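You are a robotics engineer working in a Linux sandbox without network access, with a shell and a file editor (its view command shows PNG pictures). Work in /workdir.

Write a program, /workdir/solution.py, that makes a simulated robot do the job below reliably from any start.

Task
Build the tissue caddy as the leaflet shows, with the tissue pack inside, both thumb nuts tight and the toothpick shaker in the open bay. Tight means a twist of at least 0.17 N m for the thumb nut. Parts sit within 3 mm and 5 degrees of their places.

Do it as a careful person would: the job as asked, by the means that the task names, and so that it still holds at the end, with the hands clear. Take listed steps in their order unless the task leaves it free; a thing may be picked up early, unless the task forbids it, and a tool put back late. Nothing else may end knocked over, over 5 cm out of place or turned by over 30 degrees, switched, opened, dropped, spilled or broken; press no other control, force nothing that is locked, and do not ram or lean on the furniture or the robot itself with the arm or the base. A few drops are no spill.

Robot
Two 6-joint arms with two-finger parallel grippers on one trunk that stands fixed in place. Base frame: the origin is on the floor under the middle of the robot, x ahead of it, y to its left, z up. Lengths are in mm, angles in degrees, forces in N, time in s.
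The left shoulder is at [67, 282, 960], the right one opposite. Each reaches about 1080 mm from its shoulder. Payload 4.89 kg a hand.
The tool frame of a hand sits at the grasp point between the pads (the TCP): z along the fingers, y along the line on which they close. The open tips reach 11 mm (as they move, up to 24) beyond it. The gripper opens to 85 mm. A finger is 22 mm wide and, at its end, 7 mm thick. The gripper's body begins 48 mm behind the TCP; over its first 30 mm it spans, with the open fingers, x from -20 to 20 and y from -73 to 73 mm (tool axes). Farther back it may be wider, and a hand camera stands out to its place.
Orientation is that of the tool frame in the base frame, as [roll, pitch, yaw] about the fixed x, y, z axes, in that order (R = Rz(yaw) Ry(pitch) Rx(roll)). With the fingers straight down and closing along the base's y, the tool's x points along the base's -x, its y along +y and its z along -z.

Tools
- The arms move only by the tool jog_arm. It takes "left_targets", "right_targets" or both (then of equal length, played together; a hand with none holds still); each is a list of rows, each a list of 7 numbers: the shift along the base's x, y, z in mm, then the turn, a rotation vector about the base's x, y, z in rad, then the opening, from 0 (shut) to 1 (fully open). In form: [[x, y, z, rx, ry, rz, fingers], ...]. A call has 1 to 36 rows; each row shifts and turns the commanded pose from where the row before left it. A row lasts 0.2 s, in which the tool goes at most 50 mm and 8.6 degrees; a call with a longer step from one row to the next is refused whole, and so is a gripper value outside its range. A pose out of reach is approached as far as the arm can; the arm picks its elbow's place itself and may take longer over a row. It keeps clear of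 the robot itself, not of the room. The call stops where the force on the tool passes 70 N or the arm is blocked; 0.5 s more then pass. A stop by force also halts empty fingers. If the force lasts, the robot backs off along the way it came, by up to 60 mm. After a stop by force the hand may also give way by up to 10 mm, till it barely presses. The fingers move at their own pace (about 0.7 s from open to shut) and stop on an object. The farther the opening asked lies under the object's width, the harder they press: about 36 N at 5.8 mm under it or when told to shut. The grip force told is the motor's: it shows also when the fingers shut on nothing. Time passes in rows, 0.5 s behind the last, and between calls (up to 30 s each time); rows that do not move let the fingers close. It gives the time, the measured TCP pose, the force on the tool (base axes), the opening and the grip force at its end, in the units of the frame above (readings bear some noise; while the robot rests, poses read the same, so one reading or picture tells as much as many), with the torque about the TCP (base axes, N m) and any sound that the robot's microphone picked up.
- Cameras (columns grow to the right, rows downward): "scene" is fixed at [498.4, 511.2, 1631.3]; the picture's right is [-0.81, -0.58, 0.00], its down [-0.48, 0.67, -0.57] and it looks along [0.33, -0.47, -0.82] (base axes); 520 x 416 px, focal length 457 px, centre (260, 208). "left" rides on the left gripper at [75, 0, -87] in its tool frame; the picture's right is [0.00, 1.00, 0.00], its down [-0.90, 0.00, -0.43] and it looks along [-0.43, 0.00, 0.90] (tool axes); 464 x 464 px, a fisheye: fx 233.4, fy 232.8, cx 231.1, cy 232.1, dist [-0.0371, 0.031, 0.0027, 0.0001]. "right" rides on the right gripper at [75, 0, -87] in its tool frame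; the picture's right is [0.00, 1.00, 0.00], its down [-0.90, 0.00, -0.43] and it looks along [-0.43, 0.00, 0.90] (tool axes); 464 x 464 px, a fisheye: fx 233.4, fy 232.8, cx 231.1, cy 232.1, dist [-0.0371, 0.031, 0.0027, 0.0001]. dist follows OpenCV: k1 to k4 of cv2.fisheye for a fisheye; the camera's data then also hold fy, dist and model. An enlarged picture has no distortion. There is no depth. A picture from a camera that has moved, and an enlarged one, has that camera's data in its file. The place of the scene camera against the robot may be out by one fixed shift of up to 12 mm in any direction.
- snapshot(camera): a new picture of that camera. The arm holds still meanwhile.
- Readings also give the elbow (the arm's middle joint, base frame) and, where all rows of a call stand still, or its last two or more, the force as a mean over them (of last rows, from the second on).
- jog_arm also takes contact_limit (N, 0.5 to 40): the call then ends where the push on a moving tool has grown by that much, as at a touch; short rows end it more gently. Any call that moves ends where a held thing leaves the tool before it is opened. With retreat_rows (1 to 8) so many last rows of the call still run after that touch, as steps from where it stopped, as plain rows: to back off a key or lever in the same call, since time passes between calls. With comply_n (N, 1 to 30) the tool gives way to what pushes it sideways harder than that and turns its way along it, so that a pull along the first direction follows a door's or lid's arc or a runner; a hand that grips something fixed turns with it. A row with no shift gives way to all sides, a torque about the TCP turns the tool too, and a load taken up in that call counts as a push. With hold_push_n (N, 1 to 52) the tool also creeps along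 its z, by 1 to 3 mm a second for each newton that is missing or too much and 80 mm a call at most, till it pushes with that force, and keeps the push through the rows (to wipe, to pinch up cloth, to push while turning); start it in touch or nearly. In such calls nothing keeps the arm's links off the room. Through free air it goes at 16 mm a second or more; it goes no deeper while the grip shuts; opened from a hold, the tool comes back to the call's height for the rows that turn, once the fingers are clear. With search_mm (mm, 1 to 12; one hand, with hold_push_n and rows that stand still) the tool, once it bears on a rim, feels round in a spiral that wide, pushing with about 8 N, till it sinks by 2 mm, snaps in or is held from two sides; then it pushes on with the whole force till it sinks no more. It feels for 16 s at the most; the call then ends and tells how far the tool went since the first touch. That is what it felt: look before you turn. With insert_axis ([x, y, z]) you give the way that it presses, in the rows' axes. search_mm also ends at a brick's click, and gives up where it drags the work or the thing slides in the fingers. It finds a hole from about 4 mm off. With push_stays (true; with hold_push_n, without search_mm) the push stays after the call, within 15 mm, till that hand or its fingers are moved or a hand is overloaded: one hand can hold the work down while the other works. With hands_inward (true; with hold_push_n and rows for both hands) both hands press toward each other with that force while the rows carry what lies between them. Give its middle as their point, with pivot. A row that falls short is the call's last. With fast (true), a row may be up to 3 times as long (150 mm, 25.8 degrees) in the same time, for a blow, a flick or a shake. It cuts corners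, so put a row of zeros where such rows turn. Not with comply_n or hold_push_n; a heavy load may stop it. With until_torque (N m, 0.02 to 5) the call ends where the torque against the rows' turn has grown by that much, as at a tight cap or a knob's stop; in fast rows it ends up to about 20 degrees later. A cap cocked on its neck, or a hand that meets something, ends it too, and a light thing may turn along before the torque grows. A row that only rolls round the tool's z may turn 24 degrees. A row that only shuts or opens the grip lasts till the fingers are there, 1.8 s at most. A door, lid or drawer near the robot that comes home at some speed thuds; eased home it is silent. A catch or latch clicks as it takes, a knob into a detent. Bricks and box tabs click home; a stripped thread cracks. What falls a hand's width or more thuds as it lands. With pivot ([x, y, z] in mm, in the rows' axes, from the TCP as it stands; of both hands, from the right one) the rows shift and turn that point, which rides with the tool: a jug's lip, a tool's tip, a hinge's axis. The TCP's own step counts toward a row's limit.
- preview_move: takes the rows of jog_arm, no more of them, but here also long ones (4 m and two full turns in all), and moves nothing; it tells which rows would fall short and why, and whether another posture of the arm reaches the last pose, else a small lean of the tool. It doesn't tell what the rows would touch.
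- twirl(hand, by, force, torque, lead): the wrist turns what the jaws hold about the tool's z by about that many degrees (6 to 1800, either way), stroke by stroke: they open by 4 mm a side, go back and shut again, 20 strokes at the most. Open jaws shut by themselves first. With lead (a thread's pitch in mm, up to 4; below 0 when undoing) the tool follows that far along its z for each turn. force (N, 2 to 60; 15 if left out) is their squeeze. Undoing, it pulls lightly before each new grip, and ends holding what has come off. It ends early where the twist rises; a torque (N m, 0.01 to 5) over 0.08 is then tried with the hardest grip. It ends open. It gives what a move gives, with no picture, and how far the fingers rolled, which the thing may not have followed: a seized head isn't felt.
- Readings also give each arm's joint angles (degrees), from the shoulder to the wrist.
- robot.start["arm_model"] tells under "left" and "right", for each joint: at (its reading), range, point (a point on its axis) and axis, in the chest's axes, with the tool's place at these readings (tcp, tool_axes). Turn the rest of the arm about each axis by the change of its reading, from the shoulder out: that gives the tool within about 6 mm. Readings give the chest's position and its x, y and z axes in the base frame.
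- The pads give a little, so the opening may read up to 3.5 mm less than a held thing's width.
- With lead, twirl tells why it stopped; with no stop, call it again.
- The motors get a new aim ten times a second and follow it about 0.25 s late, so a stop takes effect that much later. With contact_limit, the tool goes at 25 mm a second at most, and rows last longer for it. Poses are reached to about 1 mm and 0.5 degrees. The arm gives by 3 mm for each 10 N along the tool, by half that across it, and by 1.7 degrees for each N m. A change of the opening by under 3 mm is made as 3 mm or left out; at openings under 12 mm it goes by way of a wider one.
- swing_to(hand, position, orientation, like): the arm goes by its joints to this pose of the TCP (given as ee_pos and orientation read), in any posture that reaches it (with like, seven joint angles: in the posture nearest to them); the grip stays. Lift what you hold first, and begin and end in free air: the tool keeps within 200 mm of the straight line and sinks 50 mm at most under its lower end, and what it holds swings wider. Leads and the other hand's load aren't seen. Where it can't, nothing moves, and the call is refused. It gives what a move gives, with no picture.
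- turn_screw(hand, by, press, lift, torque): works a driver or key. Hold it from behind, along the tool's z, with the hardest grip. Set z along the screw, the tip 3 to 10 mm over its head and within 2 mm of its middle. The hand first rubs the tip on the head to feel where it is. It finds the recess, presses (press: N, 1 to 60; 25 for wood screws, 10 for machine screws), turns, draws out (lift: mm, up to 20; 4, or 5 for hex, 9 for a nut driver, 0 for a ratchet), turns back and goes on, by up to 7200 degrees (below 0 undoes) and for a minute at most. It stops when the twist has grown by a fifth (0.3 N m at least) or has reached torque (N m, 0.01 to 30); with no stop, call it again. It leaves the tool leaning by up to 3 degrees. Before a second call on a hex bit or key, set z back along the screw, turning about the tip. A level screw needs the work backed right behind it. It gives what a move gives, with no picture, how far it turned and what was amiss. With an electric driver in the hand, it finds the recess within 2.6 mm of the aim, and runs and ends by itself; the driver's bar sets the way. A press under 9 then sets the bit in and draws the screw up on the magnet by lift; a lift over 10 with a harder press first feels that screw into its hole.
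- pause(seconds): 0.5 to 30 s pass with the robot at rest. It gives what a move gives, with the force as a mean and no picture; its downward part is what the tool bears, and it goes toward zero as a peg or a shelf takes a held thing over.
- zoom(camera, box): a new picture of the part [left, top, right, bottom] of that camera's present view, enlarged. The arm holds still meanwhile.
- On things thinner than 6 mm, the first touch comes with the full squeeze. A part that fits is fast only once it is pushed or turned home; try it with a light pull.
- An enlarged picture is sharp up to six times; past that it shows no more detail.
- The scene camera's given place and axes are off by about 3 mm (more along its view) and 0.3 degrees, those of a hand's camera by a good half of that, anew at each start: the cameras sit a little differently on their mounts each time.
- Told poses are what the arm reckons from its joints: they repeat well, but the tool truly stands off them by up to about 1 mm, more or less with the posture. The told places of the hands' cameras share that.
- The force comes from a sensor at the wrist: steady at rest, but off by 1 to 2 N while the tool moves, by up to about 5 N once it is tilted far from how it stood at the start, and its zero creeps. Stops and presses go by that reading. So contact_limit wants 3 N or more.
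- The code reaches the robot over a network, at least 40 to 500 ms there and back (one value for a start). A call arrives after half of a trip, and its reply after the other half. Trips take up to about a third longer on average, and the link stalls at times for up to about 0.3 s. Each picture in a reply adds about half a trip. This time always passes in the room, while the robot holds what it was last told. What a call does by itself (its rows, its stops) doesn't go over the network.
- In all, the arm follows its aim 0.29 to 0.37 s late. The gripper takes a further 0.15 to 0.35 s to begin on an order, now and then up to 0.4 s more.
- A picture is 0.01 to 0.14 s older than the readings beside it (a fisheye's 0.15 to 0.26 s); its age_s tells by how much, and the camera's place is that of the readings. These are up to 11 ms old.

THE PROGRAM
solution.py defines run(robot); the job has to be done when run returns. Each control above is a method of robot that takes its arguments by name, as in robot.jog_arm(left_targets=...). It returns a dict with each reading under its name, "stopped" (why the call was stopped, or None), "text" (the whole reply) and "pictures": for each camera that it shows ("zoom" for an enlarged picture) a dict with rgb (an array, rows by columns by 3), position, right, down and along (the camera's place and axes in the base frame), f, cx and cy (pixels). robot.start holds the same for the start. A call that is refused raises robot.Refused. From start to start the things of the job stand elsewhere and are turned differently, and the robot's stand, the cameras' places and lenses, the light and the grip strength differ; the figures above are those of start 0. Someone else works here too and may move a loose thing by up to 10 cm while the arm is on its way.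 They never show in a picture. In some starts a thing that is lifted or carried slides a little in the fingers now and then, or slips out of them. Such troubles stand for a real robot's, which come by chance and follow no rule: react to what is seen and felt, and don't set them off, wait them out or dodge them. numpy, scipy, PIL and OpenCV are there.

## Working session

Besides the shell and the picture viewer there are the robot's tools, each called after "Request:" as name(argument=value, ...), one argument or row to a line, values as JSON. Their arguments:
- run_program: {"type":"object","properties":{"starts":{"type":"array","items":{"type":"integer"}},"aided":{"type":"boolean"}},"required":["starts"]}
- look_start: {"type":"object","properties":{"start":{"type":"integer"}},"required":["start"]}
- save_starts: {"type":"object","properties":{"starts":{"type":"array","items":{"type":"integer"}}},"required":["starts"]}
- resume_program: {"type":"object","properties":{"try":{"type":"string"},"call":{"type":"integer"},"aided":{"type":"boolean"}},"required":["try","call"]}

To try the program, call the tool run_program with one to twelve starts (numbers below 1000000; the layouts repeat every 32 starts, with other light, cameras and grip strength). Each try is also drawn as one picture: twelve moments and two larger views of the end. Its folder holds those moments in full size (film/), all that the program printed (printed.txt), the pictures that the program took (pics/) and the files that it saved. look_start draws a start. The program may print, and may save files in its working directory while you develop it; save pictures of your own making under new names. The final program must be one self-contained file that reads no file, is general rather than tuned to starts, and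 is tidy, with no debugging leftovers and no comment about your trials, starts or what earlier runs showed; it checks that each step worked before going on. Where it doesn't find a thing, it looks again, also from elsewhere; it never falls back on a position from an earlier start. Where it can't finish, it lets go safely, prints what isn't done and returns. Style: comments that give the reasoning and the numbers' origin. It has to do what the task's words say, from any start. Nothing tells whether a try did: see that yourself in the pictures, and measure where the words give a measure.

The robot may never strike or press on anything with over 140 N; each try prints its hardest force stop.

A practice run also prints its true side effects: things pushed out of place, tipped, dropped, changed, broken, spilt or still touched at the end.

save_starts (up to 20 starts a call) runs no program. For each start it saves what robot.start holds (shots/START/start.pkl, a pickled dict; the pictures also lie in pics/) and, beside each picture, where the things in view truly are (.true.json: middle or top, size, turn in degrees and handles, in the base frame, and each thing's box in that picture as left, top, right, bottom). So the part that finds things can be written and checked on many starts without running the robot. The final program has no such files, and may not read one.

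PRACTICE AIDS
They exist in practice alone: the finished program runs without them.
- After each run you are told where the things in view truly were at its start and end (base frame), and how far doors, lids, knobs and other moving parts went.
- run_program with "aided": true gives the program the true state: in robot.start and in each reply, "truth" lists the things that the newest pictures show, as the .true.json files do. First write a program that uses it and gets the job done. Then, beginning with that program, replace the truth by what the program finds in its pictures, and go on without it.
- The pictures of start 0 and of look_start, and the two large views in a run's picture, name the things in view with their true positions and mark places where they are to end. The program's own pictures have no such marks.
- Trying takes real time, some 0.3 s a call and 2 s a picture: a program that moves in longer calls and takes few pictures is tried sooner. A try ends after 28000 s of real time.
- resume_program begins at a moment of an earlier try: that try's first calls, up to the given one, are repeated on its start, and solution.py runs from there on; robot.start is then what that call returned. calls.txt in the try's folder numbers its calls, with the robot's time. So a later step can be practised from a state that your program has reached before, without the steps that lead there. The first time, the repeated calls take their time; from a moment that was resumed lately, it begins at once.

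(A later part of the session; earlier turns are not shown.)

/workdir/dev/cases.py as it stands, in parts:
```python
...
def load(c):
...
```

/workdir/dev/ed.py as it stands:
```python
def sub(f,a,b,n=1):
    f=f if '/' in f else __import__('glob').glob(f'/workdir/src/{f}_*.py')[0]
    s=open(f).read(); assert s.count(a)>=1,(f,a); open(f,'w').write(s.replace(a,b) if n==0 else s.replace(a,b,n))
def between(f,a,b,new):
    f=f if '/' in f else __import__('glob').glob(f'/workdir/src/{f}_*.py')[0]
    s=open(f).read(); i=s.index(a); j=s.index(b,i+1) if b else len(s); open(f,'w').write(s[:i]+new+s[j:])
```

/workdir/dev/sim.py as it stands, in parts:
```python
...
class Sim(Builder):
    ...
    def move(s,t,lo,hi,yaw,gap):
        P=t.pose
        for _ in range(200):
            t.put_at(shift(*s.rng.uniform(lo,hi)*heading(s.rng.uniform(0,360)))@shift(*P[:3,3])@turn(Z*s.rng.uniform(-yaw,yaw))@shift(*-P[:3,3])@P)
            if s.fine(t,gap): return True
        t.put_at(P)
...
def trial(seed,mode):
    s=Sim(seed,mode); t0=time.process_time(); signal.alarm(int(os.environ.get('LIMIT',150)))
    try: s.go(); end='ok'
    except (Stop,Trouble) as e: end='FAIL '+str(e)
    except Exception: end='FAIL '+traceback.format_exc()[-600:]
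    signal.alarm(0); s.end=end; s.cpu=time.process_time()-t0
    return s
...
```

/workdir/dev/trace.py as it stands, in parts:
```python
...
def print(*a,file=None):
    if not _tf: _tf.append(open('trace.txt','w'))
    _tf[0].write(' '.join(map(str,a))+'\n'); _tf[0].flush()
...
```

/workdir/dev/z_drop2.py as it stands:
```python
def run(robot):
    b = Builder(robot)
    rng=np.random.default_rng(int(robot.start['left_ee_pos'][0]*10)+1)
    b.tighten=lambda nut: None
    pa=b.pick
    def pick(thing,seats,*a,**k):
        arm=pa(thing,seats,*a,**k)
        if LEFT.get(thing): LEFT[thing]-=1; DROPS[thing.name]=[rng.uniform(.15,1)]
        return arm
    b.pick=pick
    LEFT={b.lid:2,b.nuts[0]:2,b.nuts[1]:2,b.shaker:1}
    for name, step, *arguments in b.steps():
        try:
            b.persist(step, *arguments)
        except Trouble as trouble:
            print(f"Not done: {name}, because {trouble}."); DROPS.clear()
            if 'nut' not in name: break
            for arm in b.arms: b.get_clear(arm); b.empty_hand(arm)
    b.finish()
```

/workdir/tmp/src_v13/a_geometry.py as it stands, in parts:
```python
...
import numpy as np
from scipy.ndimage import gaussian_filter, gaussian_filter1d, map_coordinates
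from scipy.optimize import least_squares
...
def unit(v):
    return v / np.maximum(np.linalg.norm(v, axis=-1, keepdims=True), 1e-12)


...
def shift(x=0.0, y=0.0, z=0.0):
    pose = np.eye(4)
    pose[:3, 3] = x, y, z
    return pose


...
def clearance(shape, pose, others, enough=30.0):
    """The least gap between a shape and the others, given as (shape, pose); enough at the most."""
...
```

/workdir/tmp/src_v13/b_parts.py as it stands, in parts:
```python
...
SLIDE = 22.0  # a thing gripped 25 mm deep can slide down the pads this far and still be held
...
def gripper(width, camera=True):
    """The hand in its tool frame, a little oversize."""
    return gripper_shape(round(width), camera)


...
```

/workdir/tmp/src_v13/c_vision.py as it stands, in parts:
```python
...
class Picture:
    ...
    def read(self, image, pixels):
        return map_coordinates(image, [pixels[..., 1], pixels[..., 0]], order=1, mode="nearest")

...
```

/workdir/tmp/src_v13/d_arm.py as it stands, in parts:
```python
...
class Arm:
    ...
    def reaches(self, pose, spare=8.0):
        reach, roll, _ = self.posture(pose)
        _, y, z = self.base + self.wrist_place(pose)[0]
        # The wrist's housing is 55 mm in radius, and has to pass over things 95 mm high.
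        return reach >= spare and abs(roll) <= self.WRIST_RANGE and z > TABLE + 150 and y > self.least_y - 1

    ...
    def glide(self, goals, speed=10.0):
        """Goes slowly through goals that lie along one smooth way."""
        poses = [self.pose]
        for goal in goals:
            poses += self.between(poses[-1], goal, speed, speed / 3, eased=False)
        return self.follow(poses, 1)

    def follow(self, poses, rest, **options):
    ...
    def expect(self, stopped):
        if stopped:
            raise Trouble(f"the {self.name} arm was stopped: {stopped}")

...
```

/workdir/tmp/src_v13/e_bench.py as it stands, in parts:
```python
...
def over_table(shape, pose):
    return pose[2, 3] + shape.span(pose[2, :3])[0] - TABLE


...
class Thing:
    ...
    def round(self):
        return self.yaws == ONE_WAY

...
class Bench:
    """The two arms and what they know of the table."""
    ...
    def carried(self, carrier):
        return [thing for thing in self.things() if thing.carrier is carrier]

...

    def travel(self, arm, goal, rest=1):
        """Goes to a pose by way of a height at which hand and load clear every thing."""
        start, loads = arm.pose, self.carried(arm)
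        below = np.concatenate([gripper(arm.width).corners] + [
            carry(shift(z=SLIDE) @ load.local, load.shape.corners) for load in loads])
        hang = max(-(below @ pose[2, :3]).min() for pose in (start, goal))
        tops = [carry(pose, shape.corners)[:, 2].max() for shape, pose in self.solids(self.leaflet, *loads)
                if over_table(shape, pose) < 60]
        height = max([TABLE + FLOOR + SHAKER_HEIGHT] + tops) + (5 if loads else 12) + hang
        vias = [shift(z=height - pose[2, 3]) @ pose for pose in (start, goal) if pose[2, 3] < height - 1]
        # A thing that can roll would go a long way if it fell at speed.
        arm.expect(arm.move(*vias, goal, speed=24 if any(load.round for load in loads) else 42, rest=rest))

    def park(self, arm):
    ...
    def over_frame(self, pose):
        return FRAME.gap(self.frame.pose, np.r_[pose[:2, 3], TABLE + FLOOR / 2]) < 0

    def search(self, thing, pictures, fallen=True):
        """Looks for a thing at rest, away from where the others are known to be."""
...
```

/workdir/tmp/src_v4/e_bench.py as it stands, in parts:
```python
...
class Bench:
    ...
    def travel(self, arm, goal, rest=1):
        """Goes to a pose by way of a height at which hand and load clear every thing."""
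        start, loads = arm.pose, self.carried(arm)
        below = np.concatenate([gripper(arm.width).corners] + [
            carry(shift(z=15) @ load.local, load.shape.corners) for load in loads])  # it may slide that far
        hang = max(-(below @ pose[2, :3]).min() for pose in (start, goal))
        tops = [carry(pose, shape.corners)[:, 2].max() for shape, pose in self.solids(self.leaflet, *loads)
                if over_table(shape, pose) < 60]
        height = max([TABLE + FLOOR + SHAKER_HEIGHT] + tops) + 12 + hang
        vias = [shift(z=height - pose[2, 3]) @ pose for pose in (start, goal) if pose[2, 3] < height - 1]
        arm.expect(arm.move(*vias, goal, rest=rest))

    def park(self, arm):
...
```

```bash
cd /workdir; cat > tmp/falls2.py <<'E'
import glob,re,pickle,os,numpy as np
for f in sorted(glob.glob('runs/*/trace.txt')):
    L=open(f).read().split('\n'); thing=None; R=None
    for i,l in enumerate(L):
        m=re.match(r'\s+grasp (.*?)\s+(?:[\d.]+\s+)?(left|right) \[',l)
        if m: thing=m[1].strip(); hand=m[2]
        m=re.match(r'\s+\[(\d+) (\d+)s\] jog_arm >>.*held thing left',l)
        if m and thing and ('nut' in thing or 'shaker' in thing) and any('stopped in row' in x for x in L[i:i+2]):
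            p=f.replace('trace.txt','replies.pkl')
            if not os.path.exists(p): continue
            R=R or pickle.load(open(p,'rb')); n=int(m[1])
            if n>=len(R): continue
            pos=np.array(R[n][1][hand+'_ee_pos'])
            found=[x for x in L[i+1:i+600] if x.startswith('   found')][:2]
            pts=[np.array(eval(re.search(r'\((.*?)\)',x)[1])) for x in found]
            if len(pts)<2: continue
            print(f.split('/')[1],thing,'tcp over table',round(pos[2]-740),'from frame',round(np.linalg.norm(pos[:2]-pts[0][:2])),'came to rest',round(np.linalg.norm(pos[:2]-pts[1][:2])),'away',found[1].split('tilt')[1])
E
python3 tmp/falls2.py
```

```text
021_start33 thumb nut tcp over table 153 from frame 87 came to rest 175 away  3.58
021_start33 thumb nut tcp over table 230 from frame 116 came to rest 25 away  3.58
022_start34 thumb nut tcp over table 233 from frame 369 came to rest 44 away  0.00
022_start34 thumb nut tcp over table 155 from frame 200 came to rest 37 away  0.00
022_start36 thumb nut tcp over table 156 from frame 134 came to rest 15 away  0.00
022_start43 thumb nut tcp over table 157 from frame 258 came to rest 60 away  0.00
022_start43 thumb nut tcp over table 178 from frame 147 came to rest 30 away  0.00
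023_start3 shaker tcp over table 208 from frame 244 came to rest 77 away  88.98
025_start67 thumb nut tcp over table 154 from frame 115 came to rest 57 away  180.00
025_start69 thumb nut tcp over table 49 from frame 173 came to rest 5 away  0.00
025_start72 shaker tcp over table 104 from frame 300 came to rest 88 away  89.05
029_start77 thumb nut tcp over table 50 from frame 275 came to rest 0 away  0.00
029_start78 thumb nut tcp over table 154 from frame 154 came to rest 24 away  0.00
030_start110 thumb nut tcp over table 50 from frame 183 came to rest 1 away  0.00
030_start98 shaker tcp over table 204 from frame 259 came to rest 12 away  89.01
031_start128 thumb nut tcp over table 132 from frame 200 came to rest 37 away  180.00
031_start135 thumb nut tcp over table 129 from frame 109 came to rest 1 away  0.00
032_start164 shaker tcp over table 207 from frame 116 came to rest 116 away  0.00
034_start226 thumb nut tcp over table 50 from frame 110 came to rest 6 away  0.00
037_start260 thumb nut tcp over table 153 from frame 187 came to rest 42 away  180.00
037_start264 thumb nut tcp over table 156 from frame 205 came to rest 14 away  0.00
037_start273 thumb nut tcp over table 53 from frame 365 came to rest 8 away  0.00
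037_start273 thumb nut tcp over table 54 from frame 170 came to rest 58 away  0.00
052_start314 shaker tcp over table 186 from frame 191 came to rest 6 away  0.00
053_start322 thumb nut tcp over table 154 from frame 175 came to rest 82 away  180.00
053_start328 thumb nut tcp over table 50 from frame 232 came to rest 3 away  0.00
057_start23 thumb nut tcp over table 40 from frame 140 came to rest 19 away  180.00
057_start5 thumb nut tcp over table 153 from frame 256 came to rest 46 away  180.00
057_start5 thumb nut tcp over table 50 from frame 290 came to rest 8 away  84.00
058_start17 thumb nut tcp over table 155 from frame 277 came to rest 86 away  84.02
058_start5 thumb nut tcp over table 50 from frame 174 came to rest 7 away  83.99
```

```bash
cd /workdir; cat dev/ed.py; cat dev/many.sh; cat mk.sh; grep -n "glide" src/*.py; cat src/z_run.py
```

```text
def sub(f,a,b,n=1):
    f=f if '/' in f else __import__('glob').glob(f'/workdir/src/{f}_*.py')[0]
    s=open(f).read(); assert s.count(a)>=1,(f,a); open(f,'w').write(s.replace(a,b) if n==0 else s.replace(a,b,n))
def between(f,a,b,new):
    f=f if '/' in f else __import__('glob').glob(f'/workdir/src/{f}_*.py')[0]
    s=open(f).read(); i=s.index(a); j=s.index(b,i+1) if b else len(s); open(f,'w').write(s[:i]+new+s[j:])
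#!/bin/sh
# many.sh mode first last tag
cd /workdir
python3 dev/sim.py $1 "range($2,$3,2)" > tmp/sim_$4_0.txt 2>&1 &
python3 dev/sim.py $1 "range($2+1,$3,2)" > tmp/sim_$4_1.txt 2>&1
wait
cat tmp/sim_$4_?.txt > tmp/sim_$4.txt; rm tmp/sim_$4_?.txt
echo "$(grep -c ' ok ' tmp/sim_$4.txt) ok of $(wc -l < tmp/sim_$4.txt)"; grep "FAIL\|REACH\|NO VIEWS" tmp/sim_$4.txt | cut -c1-300
#!/bin/sh
# mk.sh [dev|final] [replacement for z_run.py]
cd /workdir
if [ "$1" = final ]; then cat src/[a-z]_*.py > solution.py; else cat src/[a-y]_*.py ${2:-src/z_run.py} dev/trace.py > solution.py; fi
python3 -c "import solution"
src/d_arm.py:104:    def glide(self, goals, speed=10.0):
src/f_handling.py:496:            arm.glide([pose @ inv(self.frame.local) for pose in way[1:]])
def run(robot):
    """Does the steps in their order, and stops at the first that can't be done."""
    builder = Builder(robot)
    for name, step, *arguments in builder.steps():
        try:
            builder.persist(step, *arguments)
        except Exception as trouble:  # whatever it was, the hands still have to let go safely
            print(f"Not done: {name} and all that follows it in the leaflet, because {trouble}.")
            break
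    builder.finish()
```

```bash
cd /workdir; cat > tmp/e1.py <<'E'
import sys; sys.path.insert(0,'dev')
from ed import *
sub('a',"gaussian_filter1d, map_coordinates","gaussian_filter1d, map_coordinates, maximum_filter1d")
sub('d','''    def glide(self, goals, speed=10.0):
''','''    def glide(self, goals, speed=10.0, rest=1):
''')
sub('d',"        return self.follow(poses, 1)\n","        return self.follow(poses, rest)\n")
sub('e','''    def travel(self, arm, goal, rest=1):
        """Goes to a pose by way of a height at which hand and load clear every thing."""
        start, loads = arm.pose, self.carried(arm)
''','''    def low_way(self, arm, load, goal):
        """Poses that take a load to a goal just over the table, and just over what lies in its way."""
        solids, hand = self.solids(self.leaflet, load), gripper(arm.width)

        def clears(pose):  # by 15 mm, and under the load by as much as it can slide
            gap = clearance(load.shape, shift(z=12 - SLIDE) @ pose @ load.local, solids)
            return arm.reaches(pose, -np.inf) and min(gap, over_table(hand, pose), clearance(hand, pose, solids)) > 15

        poses = [shift(z=SLIDE + 4 - over_table(load.shape, pose @ load.local)) @ pose
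                 for pose in [arm.pose] + arm.between(arm.pose, goal, 15, 8, eased=False)]
        rises = [next((rise for rise in range(0, 120, 15) if clears(shift(z=rise) @ pose)), 120) for pose in poses]
        # It is up one pose early and stays up one pose longer, so that no step cuts a corner.
        return [shift(z=rise) @ pose for rise, pose in zip(maximum_filter1d(rises, 3), poses)] + [goal]

    def travel(self, arm, goal, rest=1):
        """Goes to a pose by way of a height at which hand and load clear every thing."""
        start, loads = arm.pose, self.carried(arm)
        if loads and loads[0].round:  # falling from higher up or at speed, it could roll off the table
            return arm.expect(arm.glide(self.low_way(arm, loads[0], goal), 24, rest))
''')
sub('e','''        # A thing that can roll would go a long way if it fell at speed.
        arm.expect(arm.move(*vias, goal, speed=24 if any(load.round for load in loads) else 42, rest=rest))
''','''        arm.expect(arm.move(*vias, goal, rest=rest))
''')
E
python3 tmp/e1.py; cat dev/sim.py
```

```text
"""Kinematic dry run of the planner: no vision, no physics. sim.py FIRST LAST [mode]"""
import os; os.environ['OMP_NUM_THREADS']=os.environ['OPENBLAS_NUM_THREADS']='1'
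import glob,pickle,time,sys,signal,traceback
for f in sorted(glob.glob(os.environ.get('SRC','/workdir/src')+'/[a-y]_*.py')): exec(compile(open(f).read(),f,'exec'))
np.set_printoptions(precision=1,suppress=True,linewidth=200); cv2.setNumThreads(1)
LAY=pickle.load(open('/workdir/tmp/layouts.pkl','rb'))
class Stop(BaseException): pass
class Robot:
    class Refused(Exception): pass
    def __init__(s,start): s.start=start
    def jog_arm(s,**k):
        out={'stopped':None}
        for arm in s.b.arms:
            rows=k.get(arm.name+'_targets')
            if not rows: continue
            P=arm.pose
            for r in rows:
                P=shift(*(P[:3,3]+r[:3]))@turn(np.degrees(r[3:6]))@shift(*-P[:3,3])@P
            reach,roll,_=arm.posture(P)
            if reach<-2 or abs(roll)>175: s.b.notes.append(f'REACH {arm.name} {reach:.0f} {roll:.0f} {P[:3,3]} in {[f.name for f in traceback.extract_stack()[-8:-4]]}')
            out[arm.name+'_ee_pos']=P[:3,3]; out[arm.name+'_orientation']=Rotation.from_matrix(P[:3,:3]).as_euler('xyz',degrees=True)
            out[arm.name+'_gripper_width']=rows[-1][6]*85+(7 if arm.grasp and abs(rows[-1][6]*85+7-arm.grasp.width)<.01 else 0)
        s.b.calls+=1
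        return out
    def twirl(s,**k): return {'stopped':'torque asked for','fingers rolled':2000}
Arm.holds=lambda s:True
Arm.settle=lambda s,*a:None
class Sim(Builder):
    def __init__(s,seed,mode):
        s.rng=g=np.random.default_rng(seed); o=LAY[seed%32]; r=Robot(o['start']); r.b=s; super().__init__(r)
        s.notes,s.calls,s.mode=[],0,mode; s.edge,s.ends=o['edge'],o['ends']; s.arms[1].least_y=s.ends[0]-20; s.rack.shape=RACK
        nuts=list(s.nuts)
        for n,T in o['things']:
            if n.endswith(' panel'): t=new_panel(n.split()[0]); s.panels.append(t); t.put_at(T,s.rack)
            else: t=nuts.pop(0) if n=='thumb nut' else next(t for t in s.things() if t.name==n); t.put_at(T)
        s.lid.put_at(s.lid.pose,None)
        for t in (s.frame,s.pack,s.shaker,*s.nuts): t.put_at(shift(*g.normal(0,1.5,2))@t.pose)
        if 'r' in mode:   # new layout
            for t in (s.shaker,*s.nuts): t.local=None
            s.move(s.frame,0,70,20,25); s.move(s.pack,0,70,180,25)
            for t in (s.shaker,*s.nuts):
                t.put_at(place(800,0,TABLE,g.uniform(0,360)))
                for _ in range(999):
                    t.put_at(place(g.uniform(s.edge+20,1025),g.uniform(-320,290),TABLE,g.uniform(0,360)))
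                    if s.fine(t,25): break
        s.shoves=set(g.choice(16,g.integers(1,3),replace=False)) if 'm' in mode else set(); s.grips=0
        s.drop={int(g.integers(0,14))} if 'd' in mode else set()
    def fine(s,t,gap):
        p=t.points(); others=s.solids(t,*s.carried(t))
        near=min(np.linalg.norm(t.middle[:2]-a.base[:2]) for a in s.arms)
        return p[:,0].min()>s.edge+3 and near<1025 and p[:,1].min()>s.ends[0]+60 and p[:,1].max()<s.ends[1]-30 and clearance(t.shape,t.pose,others)>gap
    def move(s,t,lo,hi,yaw,gap):
        P=t.pose
        for _ in range(200):
            t.put_at(shift(*s.rng.uniform(lo,hi)*heading(s.rng.uniform(0,360)))@shift(*P[:3,3])@turn(Z*s.rng.uniform(-yaw,yaw))@shift(*-P[:3,3])@P)
            if s.fine(t,gap): return True
        t.put_at(P)
    def photograph(s,*a,**k): return None
    def look_at(s,*a,**k): return True
    def grip(s,thing,choose):
        s.grips+=1
        if s.grips-1 in s.shoves and choose():
            t=thing if thing.carrier is None and thing is not s.lid and thing not in s.panels else s.frame
            if s.move(t,50,100,8,12): s.notes.append(f'moved {t.name} to {level_place(t.pose)}'); raise Trouble('moved')
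        return super().grip(thing,choose)
    def find_again(s,t):
        s.look_around(t.middle,110+t.shape.size/2)
        if t.carrier is None:
            if (t.round or t is s.pack) and not s.close_views(t): s.notes.append('NO VIEWS '+t.name)
            t.put_at(shift(*s.rng.normal(0,2 if t is s.frame else .7,2))@t.pose)
    def measure(s,arm,t):
        if s.grips-1 in s.drop and t is not s.lid:
            s.drop.clear(); a,b_=t.origin[:2,3],t.middle[:2]
            for _ in range(300):
                rest,_y=(R:=t.rests(0))[s.rng.integers(t in s.panels,len(R))]
                t.put_at(place(*(a+(b_-a)*s.rng.uniform(0,1)+s.rng.normal(0,40,2)),0,s.rng.uniform(0,360))@rest)
                if s.fine(t,4): break
            else: t.put_at(laid(t.shape,t.pose,t.up,s.free_spots(t)[0]))
            s.notes.append(f'dropped {t.name} at {t.middle} up {t.up}'); s.doubted.add(t); raise Trouble('moved')
        s.view(s.other(arm),s.watch(arm,t),None); s.park(s.other(arm))
    def feel_in(s,arm,t,h):
        if os.environ.get('DEPTH') and t in (s.lid,s.shaker): s.notes.append(f'{t.name} z{carry(arm.grasp.pose,Z*tip_reach(t.width))[2]:.0f} lean {angle_between(arm.grasp.pose[:3,2],-Z):.0f} room {s.room_for_hand(s.frame.pose@t.seat@arm.grasp.pose,t.release,t):.1f}')
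        arm.move(s.over_seat(t,h)); arm.move(s.over_seat(t,t.short_of)); return 0
    def press_home(s,*a): pass
    def start_nut(s,arm,nut):
        if 'n' in s.mode and not hasattr(nut,'was'):
            nut.was=1
            for _ in range(3000):
                rest,_y=(R:=nut.rests(0))[s.rng.integers(len(R))]
                nut.put_at(place(*(s.frame.middle[:2]+s.rng.normal(0,110,2)),0,s.rng.uniform(0,360))@rest)
                if s.fine(nut,float(os.environ.get('GAP',1))) and not s.fine(nut,25) and nut.middle[0]>s.edge+15 and not any(sh.gap(p,nut.middle)<0 for sh,p in s.solids(nut)): break
            s.notes.append(f'dropped nut at {carry(inv(s.frame.pose),nut.middle)} gap {clearance(NUT,nut.pose,s.solids(nut)):.0f} rest {angle_between(nut.up,Z):.0f}'); s.doubted.add(nut); raise Trouble('moved')
        hover=s.over_seat(nut,28); yaw=yaw_and_lean(hover)[0]+arm.posture(hover)[1]+140
        s.park(s.other(arm)); s.travel(arm,hand_pose(hover[:3,3],yaw)); arm.move(hand_pose(hover[:3,3]-Z*23,yaw))
        s.release(arm,nut,nut.opening,s.frame); nut.put_at(s.frame.pose@shift(z=NUT_RUN)@nut.seat,s.frame)
    def drag(s,t): r=super().drag(t); s.notes.append(f'drag {t.name} {r}'); return r
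    def make_room(s,t): P=s.frame.pose; r=super().make_room(t); s.notes.append(f'room {t.name} {r} {level_place(s.frame.pose)-level_place(P)}'); return r
    def set_aside(s,t,*a,**k): s.notes.append('aside '+t.name); return super().set_aside(t,*a,**k)
    def persist(s,step,*a):
        def st(*a):
            try: return step(*a)
            except Trouble as e:
                if str(e)!='moved':
                    s.notes.append('TROUBLE '+str(e))
                    if sum(n=='TROUBLE '+str(e) for n in s.notes)>=s.patience: raise Stop(str(e))
                raise
        return super().persist(st,*a)
    patience=int(os.environ.get('PAT',1))
    def go(s):
        for name,step,*a in s.steps():
            if step not in (s.survey,s.calibrate,s.read_rack): s.persist(step,*a)
        s.finish()
def alarm(*a): raise Stop('timeout')
signal.signal(signal.SIGALRM,alarm)
def trial(seed,mode):
    s=Sim(seed,mode); t0=time.process_time(); signal.alarm(int(os.environ.get('LIMIT',150)))
    try: s.go(); end='ok'
    except (Stop,Trouble) as e: end='FAIL '+str(e)
    except Exception: end='FAIL '+traceback.format_exc()[-600:]
    signal.alarm(0); s.end=end; s.cpu=time.process_time()-t0
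    return s
if __name__=='__main__' and len(sys.argv)>1:
    mode=sys.argv[1]
    for seed in eval(sys.argv[2]):
        s=trial(seed,mode)
        print(mode,seed,seed%32,s.end,f'{s.cpu:.0f}s',s.calls,'|','; '.join(s.notes),flush=True)
```

```bash
cd /workdir; cat > tmp/lowcheck.py <<'E'
import sys; mode,seeds=sys.argv[1],eval(sys.argv[2]); sys.argv=sys.argv[:1]
exec(open('/workdir/dev/sim.py').read())
_lw=Bench.low_way
def lw(s,arm,load,goal):
    t0=time.process_time(); way=_lw(s,arm,load,goal); dt=time.process_time()-t0
    solids=s.solids(s.leaflet,load); P=[arm.pose]
    for g in way: P+=arm.between(P[-1],g,6,3,eased=False)
    gap=lambda p:min(clearance(load.shape,p@load.local,solids),clearance(gripper(arm.width),p,solids),over_table(gripper(arm.width),p))
    G=[gap(p) for p in P]; H=[over_table(load.shape,p@load.local) for p in way]
    flat=sum(np.linalg.norm((a-b)[:2,3]) for a,b in zip(way,way[1:]))
    high=sum(np.linalg.norm((a-b)[:2,3]) for a,b in zip(way,way[1:]) if over_table(load.shape,b@load.local)>60 and not s.over_frame(b@load.local))
    s.notes.append(f'[{load.name[-3:]} {dt:.1f}s len {flat:.0f} high {high:.0f} top {max(H):.0f} gap {min(G):.0f} ends {G[0]:.0f},{G[-1]:.0f}]'+' BAD'*(min(G)<min(10,G[0]-1,G[-1]-1)))
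    return way
Bench.low_way=lw
for seed in seeds:
    s=trial(seed,mode); print(seed,s.end,f'{s.cpu:.0f}s',' '.join(n for n in s.notes if n[0] in '[RTN'),flush=True)
E
(python3 tmp/lowcheck.py x "range(0,32,2)" > tmp/l0.txt 2>&1 &) ; python3 tmp/lowcheck.py x "range(1,32,2)" > tmp/l1.txt 2>&1; sleep 15; cat tmp/l0.txt tmp/l1.txt | cut -c1-330 | head -34
```

```text
0 FAIL ide(self.low_way(arm, loads[0], goal), 24, rest))
                                ~~~~~~~~~~~~^^^^^^^^^^^^^^^^^^^^^
  File "/workdir/tmp/lowcheck.py", line 12, in lw
    s.notes.append(f'[{load.name[-3:]} {dt:.1f}s len {flat:.0f} high {high:.0f} top {max(H):.0f} gap {min(G):.0f} ends {G[0]:.0f},{G[-1]:.0f}]'+' BAD'*(min(G)<min(10,G[0]-1,G[-1]-1)))
                                                                                                                                                ~~~~~~^^~~~~~~~~~~~~~~~~~~~~~~~~~~~~~~
TypeError: can't multiply sequence by non-int of type 'numpy.bool'
 4s 
2 FAIL ide(self.low_way(arm, loads[0], goal), 24, rest))
                                ~~~~~~~~~~~~^^^^^^^^^^^^^^^^^^^^^
  File "/workdir/tmp/lowcheck.py", line 12, in lw
    s.notes.append(f'[{load.name[-3:]} {dt:.1f}s len {flat:.0f} high {high:.0f} top {max(H):.0f} gap {min(G):.0f} ends {G[0]:.0f},{G[-1]:.0f}]'+' BAD'*(min(G)<min(10,G[0]-1,G[-1]-1)))
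                                                                                                                                                ~~~~~~^^~~~~~~~~~~~~~~~~~~~~~~~~~~~~~~
TypeError: can't multiply sequence by non-int of type 'numpy.bool'
 5s 
4 FAIL ide(self.low_way(arm, loads[0], goal), 24, rest))
                                ~~~~~~~~~~~~^^^^^^^^^^^^^^^^^^^^^
  File "/workdir/tmp/lowcheck.py", line 12, in lw
    s.notes.append(f'[{load.name[-3:]} {dt:.1f}s len {flat:.0f} high {high:.0f} top {max(H):.0f} gap {min(G):.0f} ends {G[0]:.0f},{G[-1]:.0f}]'+' BAD'*(min(G)<min(10,G[0]-1,G[-1]-1)))
                                                                                                                                                ~~~~~~^^~~~~~~~~~~~~~~~~~~~~~~~~~~~~~~
TypeError: can't multiply sequence by non-int of type 'numpy.bool'
 8s 
6 FAIL ide(self.low_way(arm, loads[0], goal), 24, rest))
                                ~~~~~~~~~~~~^^^^^^^^^^^^^^^^^^^^^
  File "/workdir/tmp/lowcheck.py", line 12, in lw
    s.notes.append(f'[{load.name[-3:]} {dt:.1f}s len {flat:.0f} high {high:.0f} top {max(H):.0f} gap {min(G):.0f} ends {G[0]:.0f},{G[-1]:.0f}]'+' BAD'*(min(G)<min(10,G[0]-1,G[-1]-1)))
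                                                                                                                                                ~~~~~~^^~~~~~~~~~~~~~~~~~~~~~~~~~~~~~~
TypeError: can't multiply sequence by non-int of type 'numpy.bool'
 7s 
8 FAIL ide(self.low_way(arm, loads[0], goal), 24, rest))
                                ~~~~~~~~~~~~^^^^^^^^^^^^^^^^^^^^^
  File "/workdir/tmp/lowcheck.py", line 12, in lw
    s.notes.append(f'[{load.name[-3:]} {dt:.1f}s len {flat:.0f} high {high:.0f} top {max(H):.0f} gap {min(G):.0f} ends {G[0]:.0f},{G[-1]:.0f}]'+' BAD'*(min(G)<min(10,G[0]-1,G[-1]-1)))
                                                                                                                                                ~~~~~~^^~~~~~~~~~~~~~~~~~~~~~~~~~~~~~~
TypeError: can't multiply sequence by non-int of type 'numpy.bool'
```

```bash
cd /workdir; sed -i "s/' BAD'\*(min/' BAD'*int(min/" tmp/lowcheck.py
python3 tmp/lowcheck.py x "range(0,32,2)" > tmp/l0.txt 2>&1 & python3 tmp/lowcheck.py x "range(1,32,2)" > tmp/l1.txt 2>&1; wait; cat tmp/l0.txt tmp/l1.txt | cut -c1-330 | head -34
```

```text
0 ok 13s [nut 0.3s len 82 high 56 top 131 gap 15 ends 15,19] [nut 0.3s len 162 high 43 top 131 gap 17 ends 26,19] [ker 0.1s len 200 high 40 top 131 gap 20 ends 30,23]
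2 ok 10s [nut 0.2s len 92 high 46 top 131 gap 13 ends 13,19] [nut 0.3s len 225 high 38 top 131 gap 19 ends 26,19] [ker 0.2s len 296 high 56 top 131 gap 23 ends 30,23]
4 ok 19s [nut 0.4s len 273 high 41 top 131 gap 12 ends 12,19] [nut 0.1s len 283 high 104 top 71 gap 18 ends 26,20] [nut 0.3s len 152 high 72 top 131 gap 18 ends 26,19] [ker 0.4s len 277 high 41 top 131 gap 23 ends 30,23]
6 ok 18s [nut 0.3s len 83 high 49 top 131 gap 17 ends 26,19] [nut 0.3s len 147 high 74 top 131 gap 19 ends 26,19] [ker 0.1s len 144 high 48 top 121 gap 20 ends 30,23]
8 ok 11s [nut 0.5s len 456 high 162 top 131 gap 17 ends 26,19] [nut 0.2s len 254 high 113 top 131 gap 17 ends 26,19] [ker 0.1s len 146 high 37 top 121 gap 20 ends 30,23]
10 ok 12s [nut 0.3s len 229 high 114 top 131 gap 17 ends 26,19] [nut 0.3s len 136 high 48 top 131 gap 17 ends 17,19] [ker 0.3s len 258 high 41 top 131 gap 22 ends 25,23]
12 ok 24s [nut 0.4s len 198 high 63 top 131 gap 17 ends 20,19] [nut 0.3s len 159 high 64 top 131 gap 14 ends 14,19] [ker 0.2s len 201 high 54 top 121 gap 19 ends 30,23]
14 ok 17s [ker 0.0s len 164 high 0 top 41 gap 26 ends 30,30] [nut 0.4s len 130 high 94 top 131 gap 13 ends 13,19] [nut 0.5s len 244 high 95 top 131 gap 17 ends 19,19] [ker 0.2s len 208 high 49 top 121 gap 20 ends 30,23]
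16 ok 14s [ker 0.1s len 265 high 191 top 101 gap 23 ends 30,30] [nut 0.4s len 329 high 86 top 131 gap 19 ends 26,19] [nut 0.2s len 121 high 38 top 131 gap 17 ends 26,19] [ker 0.2s len 317 high 41 top 121 gap 20 ends 30,23]
18 ok 16s [nut 0.3s len 120 high 73 top 131 gap 16 ends 26,19] [nut 0.4s len 160 high 32 top 131 gap 16 ends 24,19] [ker 0.2s len 167 high 51 top 121 gap 20 ends 30,23]
20 ok 37s [nut 0.4s len 218 high 131 top 131 gap 18 ends 26,19] [nut 0.5s len 247 high 82 top 131 gap 17 ends 25,19] [ker 0.2s len 140 high 54 top 121 gap 19 ends 20,23]
22 ok 16s [nut 0.1s len 207 high 0 top 41 gap 17 ends 26,25] [nut 0.3s len 218 high 176 top 131 gap 17 ends 21,19] [nut 0.4s len 191 high 53 top 131 gap 19 ends 26,19] [ker 0.2s len 172 high 37 top 121 gap 19 ends 30,23]
24 ok 17s [nut 0.5s len 264 high 28 top 131 gap 11 ends 11,19] [nut 0.3s len 162 high 32 top 131 gap 19 ends 26,19] [ker 0.2s len 151 high 50 top 121 gap 20 ends 30,23]
26 ok 25s [nut 0.4s len 186 high 135 top 131 gap 15 ends 20,19] [nut 0.4s len 185 high 43 top 131 gap 18 ends 26,19] [ker 0.3s len 243 high 81 top 121 gap 20 ends 30,23]
28 ok 50s [nut 0.1s len 320 high 189 top 101 gap 20 ends 26,23] [nut 0.1s len 358 high 104 top 101 gap 13 ends 26,28] [nut 0.3s len 455 high 206 top 116 gap 14 ends 26,14] [nut 0.4s len 102 high 70 top 131 gap 16 ends 16,19] [nut 0.2s len 276 high 41 top 131 gap 19 ends 26,19] [ker 0.4s len 274 high 41 top 131 gap 23 ends 30,23]
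30 ok 26s [nut 0.2s len 105 high 37 top 131 gap 19 ends 26,19] [nut 0.3s len 93 high 57 top 131 gap 17 ends 26,19] [ker 0.2s len 197 high 52 top 121 gap 19 ends 30,23]
1 ok 19s [nut 0.3s len 78 high 49 top 131 gap 17 ends 26,19] [nut 0.3s len 89 high 56 top 131 gap 18 ends 26,19] [ker 0.1s len 116 high 32 top 121 gap 20 ends 30,23]
3 ok 17s [nut 0.4s len 268 high 28 top 131 gap 13 ends 13,19] [nut 0.3s len 171 high 53 top 131 gap 19 ends 26,19] [ker 0.3s len 204 high 64 top 121 gap 19 ends 30,23]
5 ok 9s [nut 0.3s len 167 high 53 top 131 gap 19 ends 26,19] [nut 0.4s len 142 high 38 top 131 gap 12 ends 12,19] [ker 0.2s len 356 high 43 top 121 gap 20 ends 30,23]
7 ok 12s [nut 0.5s len 151 high 40 top 131 gap 10 ends 10,19] [nut 0.3s len 176 high 55 top 131 gap 19 ends 26,19] [ker 0.3s len 259 high 68 top 131 gap 23 ends 30,23]
9 ok 14s [nut 0.4s len 224 high 62 top 131 gap 19 ends 26,19] [nut 0.4s len 138 high 60 top 131 gap 12 ends 12,19] [ker 0.2s len 169 high 52 top 131 gap 23 ends 30,23]
11 ok 15s [nut 0.4s len 266 high 93 top 131 gap 19 ends 26,19] [nut 0.4s len 153 high 40 top 131 gap 19 ends 23,19] [ker 0.3s len 329 high 72 top 131 gap 19 ends 30,23]
13 ok 7s [nut 0.2s len 347 high 58 top 131 gap 19 ends 26,19] [nut 0.2s len 249 high 83 top 131 gap 18 ends 26,19] [ker 0.4s len 343 high 43 top 131 gap 23 ends 30,23]
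15 ok 21s [nut 0.3s len 180 high 56 top 131 gap 19 ends 26,19] [nut 0.3s len 86 high 39 top 131 gap 17 ends 24,19] [ker 0.3s len 238 high 92 top 131 gap 20 ends 26,23]
17 ok 16s [nut 0.3s len 268 high 84 top 131 gap 19 ends 26,19] [nut 0.4s len 188 high 56 top 131 gap 19 ends 26,19] [ker 0.2s len 191 high 38 top 131 gap 21 ends 30,23]
19 ok 17s [nut 0.2s len 97 high 38 top 131 gap 15 ends 23,19] [nut 0.4s len 295 high 56 top 131 gap 19 ends 26,19] [ker 0.2s len 135 high 34 top 121 gap 17 ends 30,23]
21 ok 13s [nut 0.3s len 158 high 44 top 131 gap 19 ends 26,19] [nut 0.4s len 547 high 118 top 131 gap 19 ends 26,19] [ker 0.3s len 391 high 43 top 131 gap 23 ends 30,23]
23 ok 14s [nut 0.4s len 233 high 68 top 131 gap 12 ends 12,19] [nut 0.5s len 72 high 50 top 131 gap 12 ends 12,19] [ker 0.3s len 123 high 37 top 121 gap 17 ends 30,23]
25 ok 12s [nut 0.3s len 146 high 43 top 131 gap 16 ends 26,19] [nut 0.3s len 230 high 41 top 131 gap 19 ends 26,19] [ker 0.2s len 123 high 45 top 131 gap 23 ends 30,23]
27 ok 15s [nut 0.3s len 161 high 98 top 131 gap 17 ends 22,19] [nut 0.3s len 144 high 45 top 131 gap 18 ends 18,19] [ker 0.2s len 310 high 56 top 121 gap 20 ends 30,23]
29 ok 11s [nut 0.3s len 67 high 38 top 131 gap 11 ends 11,19] [nut 0.3s len 121 high 47 top 131 gap 11 ends 11,19] [ker 0.2s len 184 high 53 top 121 gap 20 ends 30,23]
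31 ok 17s [nut 0.4s len 205 high 133 top 131 gap 17 ends 24,19] [nut 0.3s len 163 high 36 top 131 gap 19 ends 26,19] [ker 0.1s len 278 high 42 top 121 gap 20 ends 30,23]
```

```bash
cd /workdir; cat > tmp/lowcheck2.py <<'E'
import sys; mode,seeds=sys.argv[1],eval(sys.argv[2]); sys.argv=sys.argv[:1]
exec(open('/workdir/dev/sim.py').read())
_lw=Bench.low_way
def variant(s,arm,load,vias):
    solids, hand = s.solids(s.leaflet, load), gripper(arm.width)
    def clears(pose):
        gap = clearance(load.shape, shift(z=12 - SLIDE) @ pose @ load.local, solids)
        return arm.reaches(pose, -np.inf) and min(gap, over_table(hand, pose), clearance(hand, pose, solids)) > 15
    P=[arm.pose]
    for v in vias: P+=arm.between(P[-1],v,15,8,eased=False)
    poses=[shift(z=SLIDE + 4 - over_table(load.shape, pose @ load.local)) @ pose for pose in P]
    if min((p@load.local)[0,3] for p in poses)<min(s.edge+30,load.pose[0,3]-1): return 99,len(poses)
    r=maximum_filter1d([next((rise for rise in range(0, 120, 15) if clears(shift(z=rise) @ pose)), 120) for pose in poses],3)
    return sum(h>35 and not s.over_frame(p@load.local) for h,p in zip(r,poses)),len(poses)
def lw(s,arm,load,goal):
    start=arm.pose; turned=shift(*(start-goal)[:3,3])@goal
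    mid=arm.between(start,goal,1e4,1e4,eased=False)
    side=np.cross(Z,unit((goal-start)[:3,3]*[1,1,0])); half=shift(*(goal-start)[:3,3]/2)@turned
    res=[variant(s,arm,load,v) for v in ([goal],[turned,goal],[half,goal],*[[shift(*k*side)@half,goal] for k in (-120,-60,60,120)])]
    print('R',load.name[-3:],res[0][1],*[r[0] for r in res],flush=True)
    return _lw(s,arm,load,goal)
Bench.low_way=lw
for seed in seeds: trial(seed,mode)
E
python3 tmp/lowcheck2.py x "range(0,32,2)" > tmp/l0.txt 2>&1 & python3 tmp/lowcheck2.py x "range(1,32,2)" > tmp/l1.txt 2>&1; wait; cat tmp/l0.txt tmp/l1.txt | python3 -c "
import sys,numpy as np
L=[l.split() for l in sys.stdin if l[0]=='R']
for k in ('nut','ker'):
    A=np.array([list(map(int,l[2:])) for l in L if l[1]==k]); print(k,len(A),'poses',A[:,0].mean(),'high: straight, turn first, turn by half',A[:,1:4].mean(0),'best of 3',A[:,1:4].min(1).mean(),'best of all',A[:,1:].min(1).mean())"
```

```text
nut 69 poses 20.159420289855074 high: straight, turn first, turn by half [10.04347826 10.01449275 12.30434783] best of 3 8.507246376811594 best of all 6.956521739130435
ker 34 poses 18.11764705882353 high: straight, turn first, turn by half [4.08823529 4.14705882 5.05882353] best of 3 3.9411764705882355 best of all 2.911764705882353
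```

```bash
cd /workdir; sed 's/LEFT={b.lid:2,b.nuts\[0\]:2,b.nuts\[1\]:2,b.shaker:1}/LEFT={b.nuts[0]:1,b.nuts[1]:1,b.shaker:1}/; s/uniform(.15,1)/uniform(.1,.95)/' dev/z_drop2.py > dev/z_drop4.py; grep -n "LEFT=\|uniform" dev/z_drop4.py; ./mk.sh dev dev/z_drop4.py; dev/many.sh rmd 0 40 low1
```

```text
8:        if LEFT.get(thing): LEFT[thing]-=1; DROPS[thing.name]=[rng.uniform(.1,.95)]
11:    LEFT={b.nuts[0]:1,b.nuts[1]:1,b.shaker:1}
40 ok of 40
```

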